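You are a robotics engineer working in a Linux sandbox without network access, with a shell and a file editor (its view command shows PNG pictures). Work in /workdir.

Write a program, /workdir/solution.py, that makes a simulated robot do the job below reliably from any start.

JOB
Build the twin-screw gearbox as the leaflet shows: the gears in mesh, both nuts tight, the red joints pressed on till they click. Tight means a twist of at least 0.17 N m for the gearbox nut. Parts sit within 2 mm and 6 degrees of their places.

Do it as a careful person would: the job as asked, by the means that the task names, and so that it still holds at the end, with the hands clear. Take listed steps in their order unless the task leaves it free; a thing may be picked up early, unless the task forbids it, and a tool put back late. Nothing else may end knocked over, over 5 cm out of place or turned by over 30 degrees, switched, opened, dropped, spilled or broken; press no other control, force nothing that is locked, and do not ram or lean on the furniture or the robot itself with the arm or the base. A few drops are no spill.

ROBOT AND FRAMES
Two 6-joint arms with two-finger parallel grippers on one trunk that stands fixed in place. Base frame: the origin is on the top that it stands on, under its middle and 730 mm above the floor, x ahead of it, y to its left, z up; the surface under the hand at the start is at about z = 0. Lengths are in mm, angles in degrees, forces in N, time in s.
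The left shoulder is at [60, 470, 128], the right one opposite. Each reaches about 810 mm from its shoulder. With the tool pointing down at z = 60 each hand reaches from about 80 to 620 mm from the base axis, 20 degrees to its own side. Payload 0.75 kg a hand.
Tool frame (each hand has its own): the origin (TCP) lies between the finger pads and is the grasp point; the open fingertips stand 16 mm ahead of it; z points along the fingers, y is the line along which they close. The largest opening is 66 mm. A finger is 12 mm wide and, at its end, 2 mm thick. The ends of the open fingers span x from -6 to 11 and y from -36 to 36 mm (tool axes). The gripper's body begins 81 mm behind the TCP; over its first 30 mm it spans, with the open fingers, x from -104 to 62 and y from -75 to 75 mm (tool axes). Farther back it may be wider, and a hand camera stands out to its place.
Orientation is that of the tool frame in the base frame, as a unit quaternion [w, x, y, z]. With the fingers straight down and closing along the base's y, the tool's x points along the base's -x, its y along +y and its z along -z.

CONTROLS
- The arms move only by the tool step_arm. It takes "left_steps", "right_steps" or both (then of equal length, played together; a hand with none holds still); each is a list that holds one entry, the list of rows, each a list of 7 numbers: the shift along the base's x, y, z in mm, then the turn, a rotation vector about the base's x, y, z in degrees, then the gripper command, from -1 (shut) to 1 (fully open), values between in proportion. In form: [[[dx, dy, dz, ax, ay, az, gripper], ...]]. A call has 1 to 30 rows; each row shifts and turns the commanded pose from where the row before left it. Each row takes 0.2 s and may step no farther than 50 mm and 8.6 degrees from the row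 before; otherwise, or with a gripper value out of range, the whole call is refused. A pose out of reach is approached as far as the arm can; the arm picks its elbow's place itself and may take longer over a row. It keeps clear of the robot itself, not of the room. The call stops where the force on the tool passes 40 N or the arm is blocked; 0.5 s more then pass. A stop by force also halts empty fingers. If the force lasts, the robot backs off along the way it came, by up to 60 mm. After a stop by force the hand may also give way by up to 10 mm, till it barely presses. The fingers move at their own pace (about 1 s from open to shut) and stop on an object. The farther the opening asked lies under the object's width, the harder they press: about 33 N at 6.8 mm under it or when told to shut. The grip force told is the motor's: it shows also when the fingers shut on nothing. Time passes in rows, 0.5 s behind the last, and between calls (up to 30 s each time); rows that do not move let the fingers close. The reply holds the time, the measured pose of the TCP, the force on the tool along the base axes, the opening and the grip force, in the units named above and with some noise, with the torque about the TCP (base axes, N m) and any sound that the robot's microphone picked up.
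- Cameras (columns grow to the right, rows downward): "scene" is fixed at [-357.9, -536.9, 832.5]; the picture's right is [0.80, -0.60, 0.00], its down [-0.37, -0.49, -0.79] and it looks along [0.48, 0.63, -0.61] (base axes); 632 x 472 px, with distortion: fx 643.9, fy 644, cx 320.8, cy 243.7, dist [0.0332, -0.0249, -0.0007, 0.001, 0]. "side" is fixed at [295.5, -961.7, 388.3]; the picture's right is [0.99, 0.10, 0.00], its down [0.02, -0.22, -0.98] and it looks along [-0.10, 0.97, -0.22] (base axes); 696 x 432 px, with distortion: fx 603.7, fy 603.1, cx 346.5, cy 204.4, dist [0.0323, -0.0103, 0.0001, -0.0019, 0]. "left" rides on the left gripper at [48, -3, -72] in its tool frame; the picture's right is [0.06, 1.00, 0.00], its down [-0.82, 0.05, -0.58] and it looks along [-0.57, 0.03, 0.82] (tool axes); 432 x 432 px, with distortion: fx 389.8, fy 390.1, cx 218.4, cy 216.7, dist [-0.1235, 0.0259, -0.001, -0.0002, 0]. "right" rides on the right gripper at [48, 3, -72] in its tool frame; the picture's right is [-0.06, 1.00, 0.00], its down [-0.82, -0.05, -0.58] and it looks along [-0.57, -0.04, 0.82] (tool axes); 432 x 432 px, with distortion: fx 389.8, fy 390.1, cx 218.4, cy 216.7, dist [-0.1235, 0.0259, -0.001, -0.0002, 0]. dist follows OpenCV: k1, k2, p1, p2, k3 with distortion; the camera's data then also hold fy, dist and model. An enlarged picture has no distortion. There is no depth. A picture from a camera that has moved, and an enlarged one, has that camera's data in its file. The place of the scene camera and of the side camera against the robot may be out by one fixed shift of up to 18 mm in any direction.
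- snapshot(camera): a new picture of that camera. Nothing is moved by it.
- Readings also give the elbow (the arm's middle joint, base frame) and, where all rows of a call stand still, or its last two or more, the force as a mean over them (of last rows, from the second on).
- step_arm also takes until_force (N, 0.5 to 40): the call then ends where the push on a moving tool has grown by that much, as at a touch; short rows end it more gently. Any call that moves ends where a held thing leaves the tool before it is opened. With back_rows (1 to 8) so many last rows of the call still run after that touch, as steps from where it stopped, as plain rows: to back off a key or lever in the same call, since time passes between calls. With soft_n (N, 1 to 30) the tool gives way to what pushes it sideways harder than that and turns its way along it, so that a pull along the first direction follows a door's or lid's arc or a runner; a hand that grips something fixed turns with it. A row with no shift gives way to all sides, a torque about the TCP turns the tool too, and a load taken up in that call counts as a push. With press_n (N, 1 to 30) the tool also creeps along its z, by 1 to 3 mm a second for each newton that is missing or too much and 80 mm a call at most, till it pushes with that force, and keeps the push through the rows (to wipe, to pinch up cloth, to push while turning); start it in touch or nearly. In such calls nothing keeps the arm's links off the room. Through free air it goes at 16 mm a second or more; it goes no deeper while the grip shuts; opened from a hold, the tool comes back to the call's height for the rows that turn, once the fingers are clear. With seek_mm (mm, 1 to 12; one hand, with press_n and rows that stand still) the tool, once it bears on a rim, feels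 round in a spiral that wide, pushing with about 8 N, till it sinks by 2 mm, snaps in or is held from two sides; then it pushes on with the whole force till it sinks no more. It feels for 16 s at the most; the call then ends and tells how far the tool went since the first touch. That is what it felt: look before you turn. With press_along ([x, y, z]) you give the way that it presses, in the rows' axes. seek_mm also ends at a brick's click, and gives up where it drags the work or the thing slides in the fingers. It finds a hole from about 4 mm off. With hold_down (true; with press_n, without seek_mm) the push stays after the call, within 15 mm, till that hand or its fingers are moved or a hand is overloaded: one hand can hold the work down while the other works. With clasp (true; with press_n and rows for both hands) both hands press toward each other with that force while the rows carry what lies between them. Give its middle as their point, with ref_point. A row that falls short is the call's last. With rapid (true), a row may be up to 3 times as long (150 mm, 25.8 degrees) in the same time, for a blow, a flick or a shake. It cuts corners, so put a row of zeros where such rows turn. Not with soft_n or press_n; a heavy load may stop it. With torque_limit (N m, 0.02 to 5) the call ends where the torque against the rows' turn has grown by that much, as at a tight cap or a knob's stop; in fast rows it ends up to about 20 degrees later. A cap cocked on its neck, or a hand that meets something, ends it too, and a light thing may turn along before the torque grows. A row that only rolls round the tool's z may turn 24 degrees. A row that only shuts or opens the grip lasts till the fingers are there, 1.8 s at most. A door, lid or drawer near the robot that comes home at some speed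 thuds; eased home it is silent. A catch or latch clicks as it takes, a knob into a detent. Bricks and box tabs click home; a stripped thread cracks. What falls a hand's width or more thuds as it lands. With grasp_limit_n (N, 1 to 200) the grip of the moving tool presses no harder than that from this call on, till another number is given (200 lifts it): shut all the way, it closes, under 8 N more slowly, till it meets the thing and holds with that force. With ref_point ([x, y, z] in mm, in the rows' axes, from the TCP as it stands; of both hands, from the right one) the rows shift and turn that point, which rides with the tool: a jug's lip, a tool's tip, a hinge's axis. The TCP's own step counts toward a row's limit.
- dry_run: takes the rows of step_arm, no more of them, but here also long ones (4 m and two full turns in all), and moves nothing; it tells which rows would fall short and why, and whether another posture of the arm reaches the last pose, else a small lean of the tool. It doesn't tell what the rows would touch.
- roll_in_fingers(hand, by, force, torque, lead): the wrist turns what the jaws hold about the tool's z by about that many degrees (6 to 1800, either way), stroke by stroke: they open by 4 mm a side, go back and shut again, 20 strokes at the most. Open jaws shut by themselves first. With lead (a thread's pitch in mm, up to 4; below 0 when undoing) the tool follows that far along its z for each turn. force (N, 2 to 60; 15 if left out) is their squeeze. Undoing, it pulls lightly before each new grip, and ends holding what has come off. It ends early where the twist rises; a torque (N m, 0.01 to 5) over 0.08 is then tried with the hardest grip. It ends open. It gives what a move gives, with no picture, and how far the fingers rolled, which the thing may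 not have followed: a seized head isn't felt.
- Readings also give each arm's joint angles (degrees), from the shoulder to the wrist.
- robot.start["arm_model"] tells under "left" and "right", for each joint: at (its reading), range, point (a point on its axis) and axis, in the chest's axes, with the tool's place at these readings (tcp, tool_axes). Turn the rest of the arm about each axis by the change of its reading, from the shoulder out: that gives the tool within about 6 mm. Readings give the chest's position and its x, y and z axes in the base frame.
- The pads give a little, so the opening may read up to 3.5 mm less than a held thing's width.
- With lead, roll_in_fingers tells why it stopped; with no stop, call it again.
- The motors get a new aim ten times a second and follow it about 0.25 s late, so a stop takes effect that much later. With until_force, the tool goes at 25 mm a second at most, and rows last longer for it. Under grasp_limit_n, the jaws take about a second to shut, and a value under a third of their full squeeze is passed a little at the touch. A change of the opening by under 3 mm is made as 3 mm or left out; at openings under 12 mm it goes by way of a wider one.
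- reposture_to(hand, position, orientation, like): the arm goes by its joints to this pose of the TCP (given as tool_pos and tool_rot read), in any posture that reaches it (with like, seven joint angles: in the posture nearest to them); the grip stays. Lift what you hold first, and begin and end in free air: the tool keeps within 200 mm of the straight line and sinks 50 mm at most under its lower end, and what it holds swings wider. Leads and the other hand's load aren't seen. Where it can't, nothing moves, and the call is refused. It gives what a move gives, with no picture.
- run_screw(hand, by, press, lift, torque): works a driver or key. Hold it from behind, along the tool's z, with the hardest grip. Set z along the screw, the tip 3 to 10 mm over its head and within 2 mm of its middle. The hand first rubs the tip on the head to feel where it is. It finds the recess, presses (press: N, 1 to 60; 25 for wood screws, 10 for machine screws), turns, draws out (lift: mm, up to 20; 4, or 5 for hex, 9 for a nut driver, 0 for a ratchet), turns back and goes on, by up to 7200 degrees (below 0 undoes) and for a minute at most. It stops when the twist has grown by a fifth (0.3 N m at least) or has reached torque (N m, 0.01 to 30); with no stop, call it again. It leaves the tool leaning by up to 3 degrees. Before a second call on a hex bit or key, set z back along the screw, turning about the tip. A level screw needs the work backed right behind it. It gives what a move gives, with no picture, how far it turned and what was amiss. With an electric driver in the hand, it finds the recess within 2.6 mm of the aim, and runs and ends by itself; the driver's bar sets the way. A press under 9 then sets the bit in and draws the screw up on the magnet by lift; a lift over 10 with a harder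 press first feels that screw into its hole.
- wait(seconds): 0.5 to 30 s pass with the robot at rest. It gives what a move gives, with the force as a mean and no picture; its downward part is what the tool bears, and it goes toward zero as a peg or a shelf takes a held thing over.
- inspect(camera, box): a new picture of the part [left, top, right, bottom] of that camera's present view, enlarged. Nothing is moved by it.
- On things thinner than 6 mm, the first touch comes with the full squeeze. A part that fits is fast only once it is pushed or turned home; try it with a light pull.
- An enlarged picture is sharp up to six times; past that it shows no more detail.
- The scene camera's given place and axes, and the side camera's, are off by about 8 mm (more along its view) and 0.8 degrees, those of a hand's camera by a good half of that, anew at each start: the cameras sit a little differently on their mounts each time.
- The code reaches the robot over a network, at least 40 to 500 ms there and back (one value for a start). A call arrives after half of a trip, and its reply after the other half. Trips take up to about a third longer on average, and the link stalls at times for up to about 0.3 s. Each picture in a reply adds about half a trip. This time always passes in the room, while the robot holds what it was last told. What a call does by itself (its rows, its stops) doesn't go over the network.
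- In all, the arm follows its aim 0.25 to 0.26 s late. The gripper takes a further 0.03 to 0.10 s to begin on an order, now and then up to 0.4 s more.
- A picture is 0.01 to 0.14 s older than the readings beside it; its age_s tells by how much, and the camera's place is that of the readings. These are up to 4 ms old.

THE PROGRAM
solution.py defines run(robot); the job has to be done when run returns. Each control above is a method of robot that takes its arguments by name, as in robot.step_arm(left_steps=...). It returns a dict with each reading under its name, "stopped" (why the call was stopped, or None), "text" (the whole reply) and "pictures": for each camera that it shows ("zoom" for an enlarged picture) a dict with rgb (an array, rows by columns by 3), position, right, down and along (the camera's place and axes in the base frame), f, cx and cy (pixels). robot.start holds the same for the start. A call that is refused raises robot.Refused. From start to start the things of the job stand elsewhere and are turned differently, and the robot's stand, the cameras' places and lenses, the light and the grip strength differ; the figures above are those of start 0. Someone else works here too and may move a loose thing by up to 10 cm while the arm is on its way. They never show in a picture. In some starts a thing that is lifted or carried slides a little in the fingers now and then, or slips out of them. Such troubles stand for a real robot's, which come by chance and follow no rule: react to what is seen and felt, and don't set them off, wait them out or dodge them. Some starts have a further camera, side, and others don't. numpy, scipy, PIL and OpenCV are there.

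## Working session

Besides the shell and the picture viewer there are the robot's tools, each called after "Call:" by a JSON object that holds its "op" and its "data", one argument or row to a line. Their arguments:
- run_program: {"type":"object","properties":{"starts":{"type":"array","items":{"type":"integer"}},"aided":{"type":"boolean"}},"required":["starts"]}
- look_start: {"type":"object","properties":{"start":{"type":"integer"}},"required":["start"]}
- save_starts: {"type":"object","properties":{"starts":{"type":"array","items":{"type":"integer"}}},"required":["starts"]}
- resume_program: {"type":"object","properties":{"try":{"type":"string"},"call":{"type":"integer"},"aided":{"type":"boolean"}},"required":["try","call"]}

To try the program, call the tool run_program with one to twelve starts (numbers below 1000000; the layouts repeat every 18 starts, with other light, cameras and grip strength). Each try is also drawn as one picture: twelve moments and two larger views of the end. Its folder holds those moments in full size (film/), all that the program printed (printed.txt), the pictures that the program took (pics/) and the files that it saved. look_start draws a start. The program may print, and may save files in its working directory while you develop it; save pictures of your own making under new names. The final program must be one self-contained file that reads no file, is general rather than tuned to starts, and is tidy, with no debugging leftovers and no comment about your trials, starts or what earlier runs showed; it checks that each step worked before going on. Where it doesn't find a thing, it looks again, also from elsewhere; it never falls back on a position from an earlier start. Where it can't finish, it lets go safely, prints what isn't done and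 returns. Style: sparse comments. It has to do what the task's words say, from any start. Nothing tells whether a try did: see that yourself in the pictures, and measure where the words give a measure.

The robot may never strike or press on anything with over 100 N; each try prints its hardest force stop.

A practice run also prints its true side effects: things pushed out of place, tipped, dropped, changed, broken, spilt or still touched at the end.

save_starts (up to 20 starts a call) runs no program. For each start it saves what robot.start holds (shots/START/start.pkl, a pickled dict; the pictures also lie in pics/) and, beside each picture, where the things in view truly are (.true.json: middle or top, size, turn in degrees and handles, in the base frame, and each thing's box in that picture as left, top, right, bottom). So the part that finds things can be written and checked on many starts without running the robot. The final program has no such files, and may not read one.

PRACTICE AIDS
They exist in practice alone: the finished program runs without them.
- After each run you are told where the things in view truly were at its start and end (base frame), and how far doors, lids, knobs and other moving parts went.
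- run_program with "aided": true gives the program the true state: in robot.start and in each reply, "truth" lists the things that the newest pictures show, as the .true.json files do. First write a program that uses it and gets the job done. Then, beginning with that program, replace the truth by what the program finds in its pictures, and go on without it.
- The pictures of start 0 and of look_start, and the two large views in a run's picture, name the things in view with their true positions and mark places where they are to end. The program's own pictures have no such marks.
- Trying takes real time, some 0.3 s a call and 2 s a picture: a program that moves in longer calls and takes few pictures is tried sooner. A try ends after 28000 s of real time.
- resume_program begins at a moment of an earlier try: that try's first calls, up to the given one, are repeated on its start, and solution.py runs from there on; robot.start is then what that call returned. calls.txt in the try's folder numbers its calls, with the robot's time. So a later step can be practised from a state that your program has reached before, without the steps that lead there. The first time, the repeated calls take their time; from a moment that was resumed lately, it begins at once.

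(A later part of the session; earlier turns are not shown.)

Call:
{"op": "run_program", "data": {
  "starts": [0,1,7,9]
}}

```text
start 0: the program ran to its end; ended at 164 s after 122 calls; force stops 0; side effects: none; picture: runs/007_start0/film.png
truly, at the start (base frame, mm): bronze bush middle [151.0, 178.0, 8.0], turned -98.0 degrees; bronze bush middle [178.0, 369.0, 8.0], turned -99.0 degrees; bronze bush middle [403.0, -59.0, 8.0], turned 109.0 degrees; bronze bush middle [341.0, 140.0, 8.0], turned 62.0 degrees; large gear middle [7.0, 318.0, 32.0], turned 69.0 degrees; small gear middle [224.0, 231.0, 6.0], turned 165.0 degrees; spacer sleeve middle [70.0, 117.0, 14.0], turned -158.0 degrees; large gear middle [396.0, 375.0, 32.0], turned -164.0 degrees; small gear middle [174.0, 299.0, 6.0], turned -115.0 degrees; spacer sleeve middle [367.0, 233.0, 14.0], turned -91.0 degrees; bearing bar middle [434.0, 206.0, 17.0], turned -99.0 degrees; gearbox nut middle [191.0, 6.0, 7.0], turned -36.0 degrees; drive joint middle [211.0, 142.0, 8.0], turned -110.0 degrees; gearbox nut middle [381.0, 62.0, 7.0], turned -121.0 degrees; drive joint middle [151.0, -124.0, 8.0], turned -24.0 degrees; pump nut middle [270.0, -295.0, 96.0], turned -90.0 degrees
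truly, at the end (base frame, mm): bronze bush middle [151.0, 178.0, 8.0], turned -98.0 degrees; bronze bush middle [178.0, 369.0, 8.0], turned -99.0 degrees; bronze bush middle [403.0, -59.0, 8.0], turned 109.0 degrees; bronze bush middle [341.0, 140.0, 8.0], turned 62.0 degrees; large gear middle [7.0, 318.0, 32.0], turned 69.0 degrees; small gear middle [224.0, 231.0, 6.0], turned 165.0 degrees; spacer sleeve middle [70.0, 117.0, 14.0], turned -158.0 degrees; large gear middle [396.0, 375.0, 32.0], turned -164.0 degrees; small gear middle [174.0, 299.0, 6.0], turned -115.0 degrees; spacer sleeve middle [367.0, 233.0, 14.0], turned -91.0 degrees; bearing bar middle [434.0, 206.0, 17.0], turned -99.0 degrees; gearbox nut middle [191.0, 6.0, 7.0], turned -36.0 degrees; drive joint middle [211.0, 142.0, 8.0], turned -110.0 degrees; gearbox nut middle [381.0, 62.0, 7.0], turned -121.0 degrees; drive joint middle [151.0, -124.0, 8.0], turned -24.0 degrees; gear holder middle [290.0, 335.0, 10.0], turned -90.0 degrees

start 1: the program ran to its end; ended at 161 s after 122 calls; force stops 0; side effects: none; picture: runs/007_start1/film.png
truly, at the start (base frame, mm): bronze bush middle [265.0, -80.0, 8.0], turned 167.0 degrees; bronze bush middle [249.0, -139.0, 8.0], turned 26.0 degrees; bronze bush middle [23.0, 254.0, 8.0], turned -171.0 degrees; bronze bush middle [221.0, -2.0, 8.0], turned -154.0 degrees; large gear middle [341.0, 453.0, 32.0], turned -178.0 degrees; small gear middle [371.0, 37.0, 6.0], turned -50.0 degrees; spacer sleeve middle [435.0, 454.0, 14.0], turned 56.0 degrees; large gear middle [395.0, 312.0, 32.0], turned 149.0 degrees; small gear middle [193.0, 456.0, 6.0], turned -70.0 degrees; spacer sleeve middle [360.0, 185.0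, 14.0], turned -112.0 degrees; bearing bar middle [424.0, 156.0, 17.0], turned -84.0 degrees; gearbox nut middle [200.0, 218.0, 7.0], turned 161.0 degrees; drive joint middle [433.0, -41.0, 8.0], turned -109.0 degrees; gearbox nut middle [380.0, -33.0, 7.0], turned -172.0 degrees; drive joint middle [176.0, -6.0, 8.0], turned 141.0 degrees; pump nut middle [270.0, -205.0, 96.0], turned -90.0 degrees
truly, at the end (base frame, mm): bronze bush middle [265.0, -80.0, 8.0], turned 167.0 degrees; bronze bush middle [249.0, -139.0, 8.0], turned 26.0 degrees; bronze bush middle [23.0, 254.0, 8.0], turned -171.0 degrees; bronze bush middle [221.0, -2.0, 8.0], turned -154.0 degrees; large gear middle [341.0, 453.0, 32.0], turned -178.0 degrees; small gear middle [371.0, 37.0, 6.0], turned -50.0 degrees; spacer sleeve middle [435.0, 454.0, 14.0], turned 56.0 degrees; large gear middle [395.0, 312.0, 32.0], turned 149.0 degrees; small gear middle [193.0, 456.0, 6.0], turned -70.0 degrees; spacer sleeve middle [360.0, 185.0, 14.0], turned -112.0 degrees; bearing bar middle [424.0, 156.0, 17.0], turned -84.0 degrees; gearbox nut middle [200.0, 218.0, 7.0], turned 161.0 degrees; drive joint middle [433.0, -41.0, 8.0], turned -109.0 degrees; gearbox nut middle [380.0, -33.0, 7.0], turned -172.0 degrees; drive joint middle [176.0, -6.0, 8.0], turned 141.0 degrees; gear holder middle [290.0, 335.0, 10.0], turned -90.0 degrees

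start 7: the program ran to its end; ended at 150 s after 122 calls; force stops 0; side effects: none; picture: runs/007_start7/film.png
truly, at the start (base frame, mm): bronze bush middle [450.0, -72.0, 8.0], turned -165.0 degrees; bronze bush middle [400.0, 243.0, 8.0], turned 70.0 degrees; bronze bush middle [248.0, 56.0, 8.0], turned -107.0 degrees; bronze bush middle [201.0, 31.0, 8.0], turned 89.0 degrees; large gear middle [489.0, 213.0, 32.0], turned 76.0 degrees; small gear middle [337.0, 412.0, 6.0], turned 179.0 degrees; spacer sleeve middle [506.0, 330.0, 14.0], turned 155.0 degrees; large gear middle [408.0, 303.0, 32.0], turned 71.0 degrees; small gear middle [258.0, 157.0, 6.0], turned 105.0 degrees; spacer sleeve middle [429.0, 368.0, 14.0], turned 155.0 degrees; bearing bar middle [465.0, 54.0, 17.0], turned -91.0 degrees; gearbox nut middle [138.0, 53.0, 7.0], turned 83.0 degrees; drive joint middle [225.0, 230.0, 8.0], turned 126.0 degrees; gearbox nut middle [405.0, 36.0, 7.0], turned 117.0 degrees; drive joint middle [486.0, -134.0, 8.0], turned 65.0 degrees; pump nut middle [320.0, -345.0, 96.0], turned -90.0 degrees
truly, at the end (base frame, mm): bronze bush middle [450.0, -72.0, 8.0], turned -165.0 degrees; bronze bush middle [400.0, 243.0, 8.0], turned 70.0 degrees; bronze bush middle [248.0, 56.0, 8.0], turned -107.0 degrees; bronze bush middle [201.0, 31.0, 8.0], turned 89.0 degrees; large gear middle [489.0, 213.0, 32.0], turned 76.0 degrees; small gear middle [337.0, 412.0, 6.0], turned 179.0 degrees; spacer sleeve middle [506.0, 330.0, 14.0], turned 155.0 degrees; large gear middle [408.0, 303.0, 32.0], turned 71.0 degrees; small gear middle [258.0, 157.0, 6.0], turned 105.0 degrees; spacer sleeve middle [429.0, 368.0, 14.0], turned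 155.0 degrees; bearing bar middle [465.0, 54.0, 17.0], turned -91.0 degrees; gearbox nut middle [138.0, 53.0, 7.0], turned 83.0 degrees; drive joint middle [225.0, 230.0, 8.0], turned 126.0 degrees; gearbox nut middle [405.0, 36.0, 7.0], turned 117.0 degrees; drive joint middle [486.0, -134.0, 8.0], turned 65.0 degrees; gear holder middle [340.0, 285.0, 10.0], turned -90.0 degrees

start 9: the program ran to its end; ended at 184 s after 122 calls; force stops 0; side effects: none; picture: runs/007_start9/film.png
truly, at the start (base frame, mm): bronze bush middle [466.0, 225.0, 8.0], turned -170.0 degrees; bronze bush middle [389.0, -106.0, 8.0], turned 33.0 degrees; bronze bush middle [187.0, 293.0, 8.0], turned 3.0 degrees; bronze bush middle [166.0, 95.0, 8.0], turned -20.0 degrees; large gear middle [353.0, 438.0, 32.0], turned 104.0 degrees; small gear middle [413.0, 232.0, 6.0], turned -46.0 degrees; spacer sleeve middle [222.0, 240.0, 14.0], turned 121.0 degrees; large gear middle [238.0, 160.0, 32.0], turned -108.0 degrees; small gear middle [150.0, 333.0, 6.0], turned -144.0 degrees; spacer sleeve middle [471.0, 354.0, 14.0], turned -98.0 degrees; bearing bar middle [472.0, 76.0, 17.0], turned -82.0 degrees; gearbox nut middle [424.0, -205.0, 7.0], turned -148.0 degrees; drive joint middle [404.0, 56.0, 8.0], turned 13.0 degrees; gearbox nut middle [395.0, 122.0, 7.0], turned -178.0 degrees; drive joint middle [255.0, -163.0, 8.0], turned 125.0 degrees; pump nut middle [320.0, -345.0, 96.0], turned -90.0 degrees
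truly, at the end (base frame, mm): bronze bush middle [466.0, 225.0, 8.0], turned -170.0 degrees; bronze bush middle [389.0, -106.0, 8.0], turned 33.0 degrees; bronze bush middle [187.0, 293.0, 8.0], turned 3.0 degrees; bronze bush middle [166.0, 95.0, 8.0], turned -20.0 degrees; large gear middle [353.0, 438.0, 32.0], turned 104.0 degrees; small gear middle [413.0, 232.0, 6.0], turned -46.0 degrees; spacer sleeve middle [222.0, 240.0, 14.0], turned 121.0 degrees; large gear middle [238.0, 160.0, 32.0], turned -108.0 degrees; small gear middle [150.0, 333.0, 6.0], turned -144.0 degrees; spacer sleeve middle [471.0, 354.0, 14.0], turned -98.0 degrees; bearing bar middle [472.0, 76.0, 17.0], turned -82.0 degrees; gearbox nut middle [424.0, -205.0, 7.0], turned -148.0 degrees; drive joint middle [404.0, 56.0, 8.0], turned 13.0 degrees; gearbox nut middle [395.0, 122.0, 7.0], turned -178.0 degrees; drive joint middle [255.0, -163.0, 8.0], turned 125.0 degrees; gear holder middle [340.0, 285.0, 10.0], turned -90.0 degrees
```

```bash
cd /workdir; ls runs; ls -l --time-style=full-iso runs/*/log.pkl | tail -4; python3 -c "import matplotlib; print(matplotlib.__version__)"
```

```text
002_start0
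003_start0
004_start0
005_start0
006_start0
007_start0
007_start1
007_start7
007_start9
-rw-r--r-- 1 agent agent    24801 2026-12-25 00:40:14.181652233 +0000 runs/007_start0/log.pkl
-rw-r--r-- 1 agent agent    24801 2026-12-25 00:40:18.506936217 +0000 runs/007_start1/log.pkl
-rw-r--r-- 1 agent agent    24801 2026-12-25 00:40:07.563707889 +0000 runs/007_start7/log.pkl
-rw-r--r-- 1 agent agent    24801 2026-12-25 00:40:27.310857174 +0000 runs/007_start9/log.pklTraceback (most recent call last):
  File "<string>", line 1, in <module>
    import matplotlib; print(matplotlib.__version__)
    ^^^^^^^^^^^^^^^^^
ModuleNotFoundError: No module named 'matplotlib'
```

```bash
cd /workdir; ls; wc -l src/*.py; cat src/a_geometry.py
```

```text
explib.py
mont.py
old
pics
runs
shots
show_truth.py
solution.py
src
start0
v0.py
vs.pkl
vs2.pkl
   94 src/a_geometry.py
  224 src/b_vision.py
   42 src/d_arm.py
  360 total
"""Builds the twin-screw gearbox in the order of its leaflet.

Poses are 4 x 4 matrices; twists are [x, y, z in mm, rotation vector in degrees].
"""
import itertools
from collections import namedtuple

import cv2
import numpy as np
from scipy.spatial import ConvexHull, cKDTree
from scipy.spatial.transform import Rotation

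RAD = np.pi / 180
X, Y, Z = np.eye(3)


class Failed(Exception):
    """A step did not work."""


# ---------------------------------------------------------------- geometry

def norm(v):
    return float(np.linalg.norm(v))


def unit(v):
    return np.asarray(v, float) / max(norm(v), 1e-12)


def wrap(angle, period=360):
    return (angle + period / 2) % period - period / 2


def angle_between(a, b):
    return np.arccos(np.clip(unit(a) @ unit(b), -1, 1)) / RAD


def pose(rotation=np.eye(3), position=(0, 0, 0)):
    T = np.eye(4)
    T[:3, :3], T[:3, 3] = rotation, position
    return T


def shift(*position):
    return pose(position=np.ravel(position))


def turn(axis, angle=1.0, about=(0, 0, 0)):
    R = cv2.Rodrigues(np.asarray(axis, float) * angle * RAD)[0]
    return pose(R, about - R @ about)


def inv(T):
    return pose(T[:3, :3].T, -T[:3, :3].T @ T[:3, 3])


def apply(T, points):
    return np.asarray(points, float) @ T[:3, :3].T + T[:3, 3]


def motion(twist, about):
    return shift(twist[:3]) @ turn(twist[3:], about=about)


def moved(T, twist):
    return motion(twist, T[:3, 3]) @ T


def difference(A, B):
    """The twist that takes B to A."""
    return np.r_[A[:3, 3] - B[:3, 3], Rotation.from_matrix(A[:3, :3] @ B[:3, :3].T).as_rotvec() / RAD]


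def aligned(T, axis):
    """T with its z turned the shortest way onto axis."""
    normal = np.cross(T[:3, 2], axis)
    normal = unit(normal) if norm(normal) > 1e-9 else T[:3, 0]
    return turn(normal, angle_between(T[:3, 2], axis), T[:3, 3]) @ T


def heading(v):
    return np.arctan2(v[1], v[0]) / RAD


def spread(mm, degrees, frame=np.eye(4)):
    """Standard deviations along and about the axes of a frame, as columns of twists."""
    sd = np.r_[np.broadcast_to(mm, 3), np.broadcast_to(degrees, 3)]
    return (np.kron(np.eye(2), frame[:3, :3]) * sd)[:, sd > 0]


DOWN = turn(Y, 180)
```

```bash
cd /workdir; cat src/b_vision.py; cat src/d_arm.py; cat solution.py
```

```text
# ---------------------------------------------------------------- fitting shapes to pictures

def hull(corners):
    return np.unique(ConvexHull(corners).equations.round(6), axis=0)


def box_corners(low, high):
    return np.array(list(itertools.product(*zip(low, high))), float)


class Shape:
    """Visible edges (lines, rings, rod outlines) and the solids (rods, drums, blocks) that hide them.

    A ring is (x, y, z, radius, depth under the face); rods and drums are (x, y, z0, z1, radius).
    """

    def __init__(self, lines=(), rings=(), rods=(), drums=(), blocks=()):
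        self.lines = np.array(lines, float).reshape(-1, 2, 3)
        self.rings, self.rods = list(rings), list(rods)
        self.drums = list(rods) + list(drums)
        self.blocks = [hull(corners) for corners in blocks]

    def edges(self, eye, scale):
        """Points on the edges, their tangents and their depths under a face; scale is px per mm at 1 mm."""
        lines = list(self.lines)
        for x, y, z0, z1, r in self.rods:
            facing = np.arctan2(eye[1] - y, eye[0] - x)
            half = np.arccos(min(1, r / max(np.hypot(eye[0] - x, eye[1] - y), 1e-6)))
            for a in (facing - half, facing + half):
                lines.append(np.array([[x + r * np.cos(a), y + r * np.sin(a), z] for z in (z0, z1)]))
        out = []
        for a, b in lines:
            ray = (a + b) / 2 - eye
            n = int(np.clip(norm(np.cross(b - a, ray)) * scale / (ray @ ray), 1, 250))
            out.append(np.c_[a + np.outer((np.arange(n) + 0.5) / n, b - a), np.tile(unit(b - a), (n, 1)), np.zeros(n)])
        for x, y, z, r, depth in self.rings:
            n = int(np.clip(2 * np.pi * r * scale / norm(eye - (x, y, z)), 8, 200))
            a = np.arange(n) * 2 * np.pi / n
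            out.append(np.c_[x + r * np.cos(a), y + r * np.sin(a), z + 0 * a, -np.sin(a), np.cos(a), 0 * a, depth + 0 * a])
        out = np.vstack(out)
        return out[:, :3], out[:, 3:6], out[:, 6]

    def hides(self, points, eye, margin):
        """Which points lie behind the solids, these grown by margin."""
        d = eye - points + 1e-7
        hidden = np.zeros(len(points), bool)
        for x, y, z0, z1, r in self.drums:
            p = points[:, :2] - (x, y)
            a, b = (d[:, :2] ** 2).sum(1), (p * d[:, :2]).sum(1)
            disc = b * b - a * ((p * p).sum(1) - (r + margin) ** 2)
            root = np.sqrt(np.maximum(disc, 0))
            ends = (np.array([[z0 - margin], [z1 + margin]]) - points[:, 2]) / d[:, 2]
            enter, leave = np.maximum((-b - root) / a, ends.min(0)), np.minimum((-b + root) / a, ends.max(0))
            hidden |= (enter < leave) & (leave > 0) & (enter < 1)
        for planes in self.blocks:
            rate = d @ planes[:, :3].T + 1e-12
            t = (margin - planes[:, 3] - points @ planes[:, :3].T) / rate
            hidden |= np.where(rate < 0, t, 0).max(1).clip(0) < np.where(rate > 0, t, 1).min(1).clip(None, 1)
        return hidden


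Body = namedtuple('Body', 'shape pose')
Fit = namedtuple('Fit', 'motion score count information')


class View:
    """An undistorted picture with its camera's pose and its oriented edge points."""

    def __init__(self, picture, camera, fingers=()):
        self.rgb, self.camera, self.fingers = picture['rgb'], camera, list(fingers)
        self.f, self.centre = picture['f'], np.array([picture['cx'], picture['cy']])
        self.size = np.array(self.rgb.shape[1::-1])
        self.find_edges()

    def find_edges(self):
        image = cv2.GaussianBlur(self.rgb.astype(np.float32), (0, 0), 0.9)
        image += 0.6 * (cv2.GaussianBlur(image, (0, 0), 0.7) - cv2.GaussianBlur(image.mean(2), (0, 0), 0.7)[..., None])
        gx, gy = cv2.Scharr(image, -1, 1, 0) / 32, cv2.Scharr(image, -1, 0, 1) / 32
        a, b = (gx * gx - gy * gy).sum(2), 2 * (gx * gy).sum(2)
        strength, angle = np.sqrt(np.hypot(a, b)), np.arctan2(b, a) / 2
        floor = max(1.6, 2.8 * np.percentile(strength, 35))
        grid = np.mgrid[:self.size[1], :self.size[0]][::-1].astype(np.float32)
        step = np.array([np.cos(angle), np.sin(angle)])
        before, after = (cv2.remap(strength, *(grid + s * step), cv2.INTER_LINEAR) for s in (-1, 1))
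        peak = (strength > floor) & (strength >= before) & (strength > after)
        peak[:2], peak[-2:], peak[:, :2], peak[:, -2:] = False, False, False, False
        offset = 0.5 * (before - after)[peak] / (before - 2 * strength + after)[peak]
        self.points = (grid[:, peak] + offset * step[:, peak]).T
        self.normals = step[:, peak].T
        self.weights = strength[peak] ** 2 / (strength[peak] ** 2 + (1.5 * floor) ** 2)
        self.trees = {}

    def project(self, points):
        q = (points - self.camera[:3, 3]) @ self.camera[:3, :3]
        return q[..., :2] / np.maximum(q[..., 2:], 1) * self.f + self.centre

    def rays(self, pixels):
        q = (np.asarray(pixels) - self.centre) / self.f
        return np.concatenate([q, np.ones_like(q[..., :1])], -1) @ self.camera[:3, :3].T

    def on_plane(self, pixels, height):
        d, eye = self.rays(pixels), self.camera[:3, 3]
        return eye + d * (height - eye[2]) / np.minimum(d[..., 2:], -1e-3)

    def inside(self, pixels, border=3):
        return ((pixels > border) & (pixels < self.size - 1 - border)).all(-1)

    def hidden(self, points, bodies, margin=-0.15):
        out = np.zeros(len(points), bool)
        for shape, T in bodies:
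            out |= shape.hides(apply(inv(T), points), apply(inv(T), self.camera[:3, 3]), margin)
        return out

    def outline(self, bodies, others=(), border=3):
        """The bodies' edge points that this picture should show, with their tangents."""
        out = []
        for shape, T in bodies:
            points, tangents, depth = shape.edges(apply(inv(T), self.camera[:3, 3]), self.f / 4)
            out.append(np.c_[apply(T, points), tangents @ T[:3, :3].T, apply(T, points + np.outer(depth, Z))])
        out = np.vstack(out)
        out = out[self.inside(self.project(out[:, :3]), border)]
        out = out[~self.hidden(out[:, 6:], [*bodies, *others, *self.fingers])]
        out = out[np.linspace(0, len(out) - 1, min(len(out), 700)).astype(int)]
        return out[:, :3], out[:, 3:6]

    def linearise(self, points, tangents, about):
        """Pixels, edge normals, and the pixels' rates for a twist about a point."""
        R = self.camera[:3, :3]
        q = (points - self.camera[:3, 3]) @ R
        depth = np.maximum(q[:, 2:], 1)
        rate = (R.T[:2] - (q[:, :2] / depth)[..., None] * R[:, 2]) * (self.f / depth)[..., None]
        along = np.einsum('nij,nj->ni', rate, tangents)
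        normals = along[:, ::-1] * (-1, 1) / (np.linalg.norm(along, axis=1, keepdims=True) + 1e-9)
        rate = np.concatenate([rate, np.cross((points - about)[:, None], rate) * RAD], 2)
        return q[:, :2] / depth * self.f + self.centre, normals, rate

    def match(self, pixels, normals, sigma):
        """For each model point: how far off the like-turned edges near it lie, and how well they support it."""
        def key(p, n):
            return np.c_[p, (2 + 2 * sigma) * np.c_[n[:, 0] ** 2 - n[:, 1] ** 2, 2 * n[:, 0] * n[:, 1]]]
        if len(self.points) < 10:
            return np.zeros(len(pixels)), np.zeros(len(pixels))
        if sigma not in self.trees:
            self.trees[sigma] = cKDTree(key(self.points, self.normals))
        distance, near = self.trees[sigma].query(key(pixels, normals), 4, distance_upper_bound=3 * sigma + 2)
        near = near % len(self.points)
        offset = ((self.points[near] - pixels[:, None]) * normals[:, None]).sum(2)
        weight = self.weights[near] * np.exp(-0.5 * ((offset / sigma) ** 2 + (distance / (1.5 * sigma + 1.5)) ** 2))
        return (weight * offset).sum(1) / (weight.sum(1) + 1e-9), weight.max(1)

    def best_shifts(self, pixels, normals, covariance, blur, count):
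        """The shifts in the picture at which most model points come to lie on like-turned edges."""
        cell, bins = max(1.0, blur / 1.5), 8
        reach = np.minimum(3.2 * np.sqrt(np.diag(covariance)) / cell + 1, 90).astype(int)
        width, height = (self.size / cell).astype(int) + 2
        maps = np.zeros((bins, height, width), np.float32)
        place = np.rint(self.points / cell).astype(int)
        turned = np.arctan2(self.normals[:, 1], self.normals[:, 0]) / np.pi * bins
        for side in (0, 1):
            np.maximum.at(maps, ((np.floor(turned).astype(int) + side) % bins, place[:, 1], place[:, 0]), self.weights)
        maps = np.array([cv2.GaussianBlur(cv2.dilate(m, np.ones((2, 2))), (0, 0), 1.2) for m in maps])
        maps = np.pad(maps - maps.mean(0), ((0, 0), (2 * reach[1],) * 2, (2 * reach[0],) * 2))
        score = np.zeros(2 * reach[::-1] + 1)
        turned = np.rint(np.arctan2(normals[:, 1], normals[:, 0]) / np.pi * bins).astype(int) % bins
        for (u, v), k in zip(np.rint(pixels / cell + 0.5).astype(int) + reach, turned):
            patch = maps[k, max(v, 0):v + score.shape[0], max(u, 0):u + score.shape[1]]
            if patch.shape == score.shape:
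                score += patch
        shifts = (np.mgrid[:score.shape[0], :score.shape[1]][::-1].transpose(1, 2, 0) - reach) * cell
        score *= np.exp(-0.02 * (shifts @ np.linalg.inv(covariance) * shifts).sum(2))
        peaks = score >= cv2.dilate(score, np.ones((5, 5)))
        return shifts[peaks][np.argsort(-score[peaks])[:count]]


def fit(views, bodies, modes, others=(), about=None, tries=8):
    """The rigid motion, within the spread `modes`, that lays the bodies' edges on those in the pictures."""
    about = bodies[0].pose[:3, 3] if about is None else about
    random, k = np.random.default_rng(0), modes.shape[1]

    def outlines(a, border=3):
        M = motion(modes @ a, about)
        return [apply_back(inv(M), *v.outline([Body(s, M @ T) for s, T in bodies], others, border)) for v in views]

    def apply_back(M, points, tangents):
        return apply(M, points), tangents @ M[:3, :3].T

    def descend(a, samples, sigmas):
        for sigma in sigmas:
            M, centre = motion(modes @ a, about), about + (modes @ a)[:3]
            H, g, support = np.zeros((6, 6)), np.zeros(6), []
            for view, sample in zip(views, samples):
                pixels, normals, rate = view.linearise(*apply_back(M, *sample), centre)
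                offset, weight = view.match(pixels, normals, sigma)
                J = np.einsum('ni,nij->nj', normals, rate)
                H += (J.T * weight) @ J / (4 * sigma ** 2)
                g += (J.T * weight) @ offset / (4 * sigma ** 2)
                support.append(weight)
            step = np.linalg.solve(modes.T @ H @ modes + np.eye(k), modes.T @ g - a)
            a = a + step * (1.4 if sigma > 1 else 1)
        return a, np.concatenate(support), H

    starts, first, samples = [np.zeros(k)], 2.0, outlines(np.zeros(k), -60)
    lead = int(np.argmax([len(points) for points, _ in samples]))
    if len(samples[lead][0]) < 8:
        return Fit(np.eye(4), 0.0, 0, np.zeros((6, 6)))
    pixels, normals, rate = views[lead].linearise(*samples[lead], about)
    mean = rate.mean(0) @ modes
    covariance = mean @ mean.T + np.eye(2)
    gain = mean.T @ np.linalg.inv(covariance)
    free = np.eye(k) - gain @ mean
    rest = np.sqrt((((rate @ modes - mean) @ free) ** 2).sum((1, 2)).mean())
    first = float(np.clip(np.round(rest * 0.6), 2, 6))
    for n, offset in enumerate(views[lead].best_shifts(pixels, normals, covariance, first, 3)):
        starts.append(gain @ offset)
        starts += [gain @ offset + free @ random.normal(size=k) for _ in range(tries // (1 + 2 * n) * (rest > 1))]
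    schedule = [first] * 3 + [s for s in (4.0, 3.0, 3.0, 2.0, 2.0) if s < first] + [1.4, 1.4, 1.0, 1.0]
    found = [descend(a, samples, schedule) for a in starts]
    found.sort(key=lambda f: 0.5 * f[0] @ f[0] - 0.5 * f[1].sum())
    a = found[0][0]
    for sigmas in ([1.4, 1.0, 1.0], [0.7] * 3):
        a, support, H = descend(a, outlines(a), sigmas)
    return Fit(motion(modes @ a, about), float(support.mean()) if len(support) else 0.0, len(support), H)


# ---------------------------------------------------------------- arms

JOINTS = [0, 1, 3, 4, 5, 6]


class Linkage:
    """An arm's kinematics as its motors read them."""

    def __init__(self, model, chest):
        self.rest, self.limits = np.array(model['at'])[JOINTS], np.array(model['range'])[JOINTS]
        self.axes = np.array([unit(model['axis'][j]) for j in JOINTS])
        self.points = np.array(model['point'])[JOINTS] + chest
        left, _, right = np.linalg.svd(np.array(model['tool_axes']).T)
        self.tool = pose(left @ right, np.array(model['tcp']) + chest)

    def chain(self, q):
        """The tool's pose, and each joint's axis and a point on it."""
        T, axes, points = np.eye(4), np.empty((6, 3)), np.empty((6, 3))
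        for j in range(6):
            axes[j], points[j] = T[:3, :3] @ self.axes[j], T[:3, :3] @ self.points[j] + T[:3, 3]
            T = T @ turn(self.axes[j], q[j] - self.rest[j], self.points[j])
        return T @ self.tool, axes, points


def joint_twists(T, axes, points):
    return np.c_[np.cross(axes, T[:3, 3] - points) * RAD, axes].T


def solve_joints(chain, target, q):
    """Joint angles near q that give the target pose, or None."""
    scale = np.r_[1, 1, 1, 3, 3, 3]
    for _ in range(30):
        T, axes, points = chain(q)
        error = difference(target, T) * scale
        if norm(error) < 0.01:
            return q
        J = joint_twists(T, axes, points) * scale[:, None]
        step = np.linalg.solve(J.T @ J + 0.003 * np.eye(6), J.T @ error)
        q = q + step / max(1, abs(step).max() / 20)
    return None


"""Builds the twin-screw gearbox in the order of its leaflet.

Poses are 4 x 4 matrices; twists are [x, y, z in mm, rotation vector in degrees].
"""
import itertools
from collections import namedtuple

import cv2
import numpy as np
from scipy.spatial import ConvexHull, cKDTree
from scipy.spatial.transform import Rotation

RAD = np.pi / 180
X, Y, Z = np.eye(3)


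class Failed(Exception):
    """A step did not work."""


# ---------------------------------------------------------------- geometry

def norm(v):
    return float(np.linalg.norm(v))


def unit(v):
    return np.asarray(v, float) / max(norm(v), 1e-12)


def wrap(angle, period=360):
    return (angle + period / 2) % period - period / 2


def angle_between(a, b):
    return np.arccos(np.clip(unit(a) @ unit(b), -1, 1)) / RAD


def pose(rotation=np.eye(3), position=(0, 0, 0)):
    T = np.eye(4)
    T[:3, :3], T[:3, 3] = rotation, position
    return T


def shift(*position):
    return pose(position=np.ravel(position))


def turn(axis, angle=1.0, about=(0, 0, 0)):
    R = cv2.Rodrigues(np.asarray(axis, float) * angle * RAD)[0]
    return pose(R, about - R @ about)


def inv(T):
    return pose(T[:3, :3].T, -T[:3, :3].T @ T[:3, 3])


def apply(T, points):
    return np.asarray(points, float) @ T[:3, :3].T + T[:3, 3]
< truncated lines 326-354 >
..._[np.broadcast_to(mm, 3), np.broadcast_to(degrees, 3)]
    return (np.kron(np.eye(2), frame[:3, :3]) * sd)[:, sd > 0]


DOWN = turn(Y, 180)


# ---------------------------------------------------------------- fitting shapes to pictures

def hull(corners):
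    return np.unique(ConvexHull(corners).equations.round(6), axis=0)


def box_corners(low, high):
    return np.array(list(itertools.product(*zip(low, high))), float)


class Shape:
    """Visible edges (lines, rings, rod outlines) and the solids (rods, drums, blocks) that hide them.

    A ring is (x, y, z, radius, depth under the face); rods and drums are (x, y, z0, z1, radius).
    """

    def __init__(self, lines=(), rings=(), rods=(), drums=(), blocks=()):
        self.lines = np.array(lines, float).reshape(-1, 2, 3)
        self.rings, self.rods = list(rings), list(rods)
        self.drums = list(rods) + list(drums)
        self.blocks = [hull(corners) for corners in blocks]

    def edges(self, eye, scale):
        """Points on the edges, their tangents and their depths under a face; scale is px per mm at 1 mm."""
        lines = list(self.lines)
        for x, y, z0, z1, r in self.rods:
            facing = np.arctan2(eye[1] - y, eye[0] - x)
            half = np.arccos(min(1, r / max(np.hypot(eye[0] - x, eye[1] - y), 1e-6)))
            for a in (facing - half, facing + half):
                lines.append(np.array([[x + r * np.cos(a), y + r * np.sin(a), z] for z in (z0, z1)]))
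        out = []
        for a, b in lines:
            ray = (a + b) / 2 - eye
            n = int(np.clip(norm(np.cross(b - a, ray)) * scale / (ray @ ray), 1, 250))
            out.append(np.c_[a + np.outer((np.arange(n) + 0.5) / n, b - a), np.tile(unit(b - a), (n, 1)), np.zeros(n)])
        for x, y, z, r, depth in self.rings:
            n = int(np.clip(2 * np.pi * r * scale / norm(eye - (x, y, z)), 8, 200))
            a = np.arange(n) * 2 * np.pi / n
            out.append(np.c_[x + r * np.cos(a), y + r * np.sin(a), z + 0 * a, -np.sin(a), np.cos(a), 0 * a, depth + 0 * a])
        out = np.vstack(out)
        return out[:, :3], out[:, 3:6], out[:, 6]

    def hides(self, points, eye, margin):
        """Which points lie behind the solids, these grown by margin."""
        d = eye - points + 1e-7
        hidden = np.zeros(len(points), bool)
        for x, y, z0, z1, r in self.drums:
            p = points[:, :2] - (x, y)
            a, b = (d[:, :2] ** 2).sum(1), (p * d[:, :2]).sum(1)
            disc = b * b - a * ((p * p).sum(1) - (r + margin) ** 2)
            root = np.sqrt(np.maximum(disc, 0))
            ends = (np.array([[z0 - margin], [z1 + margin]]) - points[:, 2]) / d[:, 2]
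            enter, leave = np.maximum((-b - root) / a, ends.min(0)), np.minimum((-b + root) / a, ends.max(0))
            hidden |= (enter < leave) & (leave > 0) & (enter < 1)
        for planes in self.blocks:
            rate = d @ planes[:, :3].T + 1e-12
            t = (margin - planes[:, 3] - points @ planes[:, :3].T) / rate
            hidden |= np.where(rate < 0, t, 0).max(1).clip(0) < np.where(rate > 0, t, 1).min(1).clip(None, 1)
        return hidden


Body = namedtuple('Body', 'shape pose')
Fit = namedtuple('Fit', 'motion score count information')


class View:
    """An undistorted picture with its camera's pose and its oriented edge points."""

    def __init__(self, picture, camera, fingers=()):
        self.rgb, self.camera, self.fingers = picture['rgb'], camera, list(fingers)
        self.f, self.centre = picture['f'], np.array([picture['cx'], picture['cy']])
        self.size = np.array(self.rgb.shape[1::-1])
        self.find_edges()

    def find_edges(self):
        image = cv2.GaussianBlur(self.rgb.astype(np.float32), (0, 0), 0.9)
        image += 0.6 * (cv2.GaussianBlur(image, (0, 0), 0.7) - cv2.GaussianBlur(image.mean(2), (0, 0), 0.7)[..., None])
        gx, gy = cv2.Scharr(image, -1, 1, 0) / 32, cv2.Scharr(image, -1, 0, 1) / 32
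        a, b = (gx * gx - gy * gy).sum(2), 2 * (gx * gy).sum(2)
        strength, angle = np.sqrt(np.hypot(a, b)), np.arctan2(b, a) / 2
        floor = max(1.6, 2.8 * np.percentile(strength, 35))
        grid = np.mgrid[:self.size[1], :self.size[0]][::-1].astype(np.float32)
        step = np.array([np.cos(angle), np.sin(angle)])
        before, after = (cv2.remap(strength, *(grid + s * step), cv2.INTER_LINEAR) for s in (-1, 1))
        peak = (strength > floor) & (strength >= before) & (strength > after)
        peak[:2], peak[-2:], peak[:, :2], peak[:, -2:] = False, False, False, False
        offset = 0.5 * (before - after)[peak] / (before - 2 * strength + after)[peak]
        self.points = (grid[:, peak] + offset * step[:, peak]).T
        self.normals = step[:, peak].T
        self.weights = strength[peak] ** 2 / (strength[peak] ** 2 + (1.5 * floor) ** 2)
        self.trees = {}

    def project(self, points):
        q = (points - self.camera[:3, 3]) @ self.camera[:3, :3]
        return q[..., :2] / np.maximum(q[..., 2:], 1) * self.f + self.centre

    def rays(self, pixels):
        q = (np.asarray(pixels) - self.centre) / self.f
        return np.concatenate([q, np.ones_like(q[..., :1])], -1) @ self.camera[:3, :3].T

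    def on_plane(self, pixels, height):
        d, eye = self.rays(pixels), self.camera[:3, 3]
        return eye + d * (height - eye[2]) / np.minimum(d[..., 2:], -1e-3)

    def inside(self, pixels, border=3):
        return ((pixels > border) & (pixels < self.size - 1 - border)).all(-1)

    def hidden(self, points, bodies, margin=-0.15):
        out = np.zeros(len(points), bool)
        for shape, T in bodies:
            out |= shape.hides(apply(inv(T), points), apply(inv(T), self.camera[:3, 3]), margin)
        return out

    def outline(self, bodies, others=(), border=3):
        """The bodies' edge points that this picture should show, with their tangents."""
        out = []
        for shape, T in bodies:
            points, tangents, depth = shape.edges(apply(inv(T), self.camera[:3, 3]), self.f / 4)
            out.append(np.c_[apply(T, points), tangents @ T[:3, :3].T, apply(T, points + np.outer(depth, Z))])
        out = np.vstack(out)
        out = out[self.inside(self.project(out[:, :3]), border)]
        out = out[~self.hidden(out[:, 6:], [*bodies, *others, *self.fingers])]
        out = out[np.linspace(0, len(out) - 1, min(len(out), 700)).astype(int)]
        return out[:, :3], out[:, 3:6]

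    def linearise(self, points, tangents, about):
        """Pixels, edge normals, and the pixels' rates for a twist about a point."""
        R = self.camera[:3, :3]
        q = (points - self.camera[:3, 3]) @ R
        depth = np.maximum(q[:, 2:], 1)
        rate = (R.T[:2] - (q[:, :2] / depth)[..., None] * R[:, 2]) * (self.f / depth)[..., None]
        along = np.einsum('nij,nj->ni', rate, tangents)
        normals = along[:, ::-1] * (-1, 1) / (np.linalg.norm(along, axis=1, keepdims=True) + 1e-9)
        rate = np.concatenate([rate, np.cross((points - about)[:, None], rate) * RAD], 2)
        return q[:, :2] / depth * self.f + self.centre, normals, rate

    def match(self, pixels, normals, sigma):
        """For each model point: how far off the like-turned edges near it lie, and how well they support it."""
        def key(p, n):
            return np.c_[p, (2 + 2 * sigma) * np.c_[n[:, 0] ** 2 - n[:, 1] ** 2, 2 * n[:, 0] * n[:, 1]]]
        if len(self.points) < 10:
            return np.zeros(len(pixels)), np.zeros(len(pixels))
        if sigma not in self.trees:
            self.trees[sigma] = cKDTree(key(self.points, self.normals))
        distance, near = self.trees[sigma].query(key(pixels, normals), 4, distance_upper_bound=3 * sigma + 2)
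        near = near % len(self.points)
        offset = ((self.points[near] - pixels[:, None]) * normals[:, None]).sum(2)
        weight = self.weights[near] * np.exp(-0.5 * ((offset / sigma) ** 2 + (distance / (1.5 * sigma + 1.5)) ** 2))
        return (weight * offset).sum(1) / (weight.sum(1) + 1e-9), weight.max(1)

    def best_shifts(self, pixels, normals, covariance, blur, count):
        """The shifts in the picture at which most model points come to lie on like-turned edges."""
        cell, bins = max(1.0, blur / 1.5), 8
        reach = np.minimum(3.2 * np.sqrt(np.diag(covariance)) / cell + 1, 90).astype(int)
        width, height = (self.size / cell).astype(int) + 2
        maps = np.zeros((bins, height, width), np.float32)
        place = np.rint(self.points / cell).astype(int)
        turned = np.arctan2(self.normals[:, 1], self.normals[:, 0]) / np.pi * bins
        for side in (0, 1):
            np.maximum.at(maps, ((np.floor(turned).astype(int) + side) % bins, place[:, 1], place[:, 0]), self.weights)
        maps = np.array([cv2.GaussianBlur(cv2.dilate(m, np.ones((2, 2))), (0, 0), 1.2) for m in maps])
        maps = np.pad(maps - maps.mean(0), ((0, 0), (2 * reach[1],) * 2, (2 * reach[0],) * 2))
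        score = np.zeros(2 * reach[::-1] + 1)
        turned = np.rint(np.arctan2(normals[:, 1], normals[:, 0]) / np.pi * bins).astype(int) % bins
        for (u, v), k in zip(np.rint(pixels / cell + 0.5).astype(int) + reach, turned):
            patch = maps[k, max(v, 0):v + score.shape[0], max(u, 0):u + score.shape[1]]
            if patch.shape == score.shape:
                score += patch
        shifts = (np.mgrid[:score.shape[0], :score.shape[1]][::-1].transpose(1, 2, 0) - reach) * cell
        score *= np.exp(-0.02 * (shifts @ np.linalg.inv(covariance) * shifts).sum(2))
        peaks = score >= cv2.dilate(score, np.ones((5, 5)))
        return shifts[peaks][np.argsort(-score[peaks])[:count]]


def fit(views, bodies, modes, others=(), about=None, tries=8):
    """The rigid motion, within the spread `modes`, that lays the bodies' edges on those in the pictures."""
    about = bodies[0].pose[:3, 3] if about is None else about
    random, k = np.random.default_rng(0), modes.shape[1]

    def outlines(a, border=3):
        M = motion(modes @ a, about)
        return [apply_back(inv(M), *v.outline([Body(s, M @ T) for s, T in bodies], others, border)) for v in views]

    def apply_back(M, points, tangents):
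        return apply(M, points), tangents @ M[:3, :3].T

    def descend(a, samples, sigmas):
        for sigma in sigmas:
            M, centre = motion(modes @ a, about), about + (modes @ a)[:3]
            H, g, support = np.zeros((6, 6)), np.zeros(6), []
            for view, sample in zip(views, samples):
                pixels, normals, rate = view.linearise(*apply_back(M, *sample), centre)
                offset, weight = view.match(pixels, normals, sigma)
                J = np.einsum('ni,nij->nj', normals, rate)
                H += (J.T * weight) @ J / (4 * sigma ** 2)
                g += (J.T * weight) @ offset / (4 * sigma ** 2)
                support.append(weight)
            step = np.linalg.solve(modes.T @ H @ modes + np.eye(k), modes.T @ g - a)
            a = a + step * (1.4 if sigma > 1 else 1)
        return a, np.concatenate(support), H

    starts, first, samples = [np.zeros(k)], 2.0, outlines(np.zeros(k), -60)
    lead = int(np.argmax([len(points) for points, _ in samples]))
    if len(samples[lead][0]) < 8:
        return Fit(np.eye(4), 0.0, 0, np.zeros((6, 6)))
    pixels, normals, rate = views[lead].linearise(*samples[lead], about)
    mean = rate.mean(0) @ modes
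    covariance = mean @ mean.T + np.eye(2)
    gain = mean.T @ np.linalg.inv(covariance)
    free = np.eye(k) - gain @ mean
    rest = np.sqrt((((rate @ modes - mean) @ free) ** 2).sum((1, 2)).mean())
    first = float(np.clip(np.round(rest * 0.6), 2, 6))
    for n, offset in enumerate(views[lead].best_shifts(pixels, normals, covariance, first, 3)):
        starts.append(gain @ offset)
        starts += [gain @ offset + free @ random.normal(size=k) for _ in range(tries // (1 + 2 * n) * (rest > 1))]
    schedule = [first] * 3 + [s for s in (4.0, 3.0, 3.0, 2.0, 2.0) if s < first] + [1.4, 1.4, 1.0, 1.0]
    found = [descend(a, samples, schedule) for a in starts]
    found.sort(key=lambda f: 0.5 * f[0] @ f[0] - 0.5 * f[1].sum())
    a = found[0][0]
    for sigmas in ([1.4, 1.0, 1.0], [0.7] * 3):
        a, support, H = descend(a, outlines(a), sigmas)
    return Fit(motion(modes @ a, about), float(support.mean()) if len(support) else 0.0, len(support), H)


# ---------------------------------------------------------------- arms

JOINTS = [0, 1, 3, 4, 5, 6]


class Linkage:
    """An arm's kinematics as its motors read them."""

    def __init__(self, model, chest):
        self.rest, self.limits = np.array(model['at'])[JOINTS], np.array(model['range'])[JOINTS]
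        self.axes = np.array([unit(model['axis'][j]) for j in JOINTS])
        self.points = np.array(model['point'])[JOINTS] + chest
        left, _, right = np.linalg.svd(np.array(model['tool_axes']).T)
        self.tool = pose(left @ right, np.array(model['tcp']) + chest)

    def chain(self, q):
        """The tool's pose, and each joint's axis and a point on it."""
        T, axes, points = np.eye(4), np.empty((6, 3)), np.empty((6, 3))
        for j in range(6):
            axes[j], points[j] = T[:3, :3] @ self.axes[j], T[:3, :3] @ self.points[j] + T[:3, 3]
            T = T @ turn(self.axes[j], q[j] - self.rest[j], self.points[j])
        return T @ self.tool, axes, points


def joint_twists(T, axes, points):
    return np.c_[np.cross(axes, T[:3, 3] - points) * RAD, axes].T


def solve_joints(chain, target, q):
    """Joint angles near q that give the target pose, or None."""
    scale = np.r_[1, 1, 1, 3, 3, 3]
    for _ in range(30):
        T, axes, points = chain(q)
        error = difference(target, T) * scale
        if norm(error) < 0.01:
            return q
        J = joint_twists(T, axes, points) * scale[:, None]
        step = np.linalg.solve(J.T @ J + 0.003 * np.eye(6), J.T @ error)
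        q = q + step / max(1, abs(step).max() / 20)
    return None


import pickle
def run(robot):
    h='left';L=Linkage(robot.start['arm_model'][h],[0,0,128]);log=[]
    def read(r):
        w,x,y,z=r[h+'_tool_rot'];T=pose(Rotation.from_quat([x,y,z,w]).as_matrix(),r[h+'_tool_pos'])
        return solve_joints(L.chain,T,np.array(r[h+'_joint angles'])[JOINTS])
    c=read(robot.start)
    def go(c1,tag,n=None,pad=0):
        nonlocal c
        d=difference(L.chain(c1)[0],L.chain(c)[0]);n=n or int(max(1,np.ceil(norm(d[:3])/30),np.ceil(norm(d[3:])/8)))
        r=robot.step_arm(**{h+'_steps':[[[*(d/n).tolist(),1]]*n+[[0]*6+[1]]*pad]});c=c1
        log.append((tag,c.copy(),read(r),r['clock'],r[h+'_contact_force']))
    for P,yaw in(((300,130,165),0),((300,330,100),-90)):
        c0=solve_joints(L.chain,shift(P)@turn(Z,yaw)@DOWN,c);go(c0,'go')
        for amp in [.25]*8+[-.25]*16+[.25]*12:
            go(c+amp*np.ones(6),'sweep')
        for amp in [-2,2,-2,-1,-.5,2,1,.5]:
            go(c+amp*np.ones(6),'jump');go(c,'rest');go(c,'rest',pad=10)
    pickle.dump(log,open('log.pkl','wb'))
```

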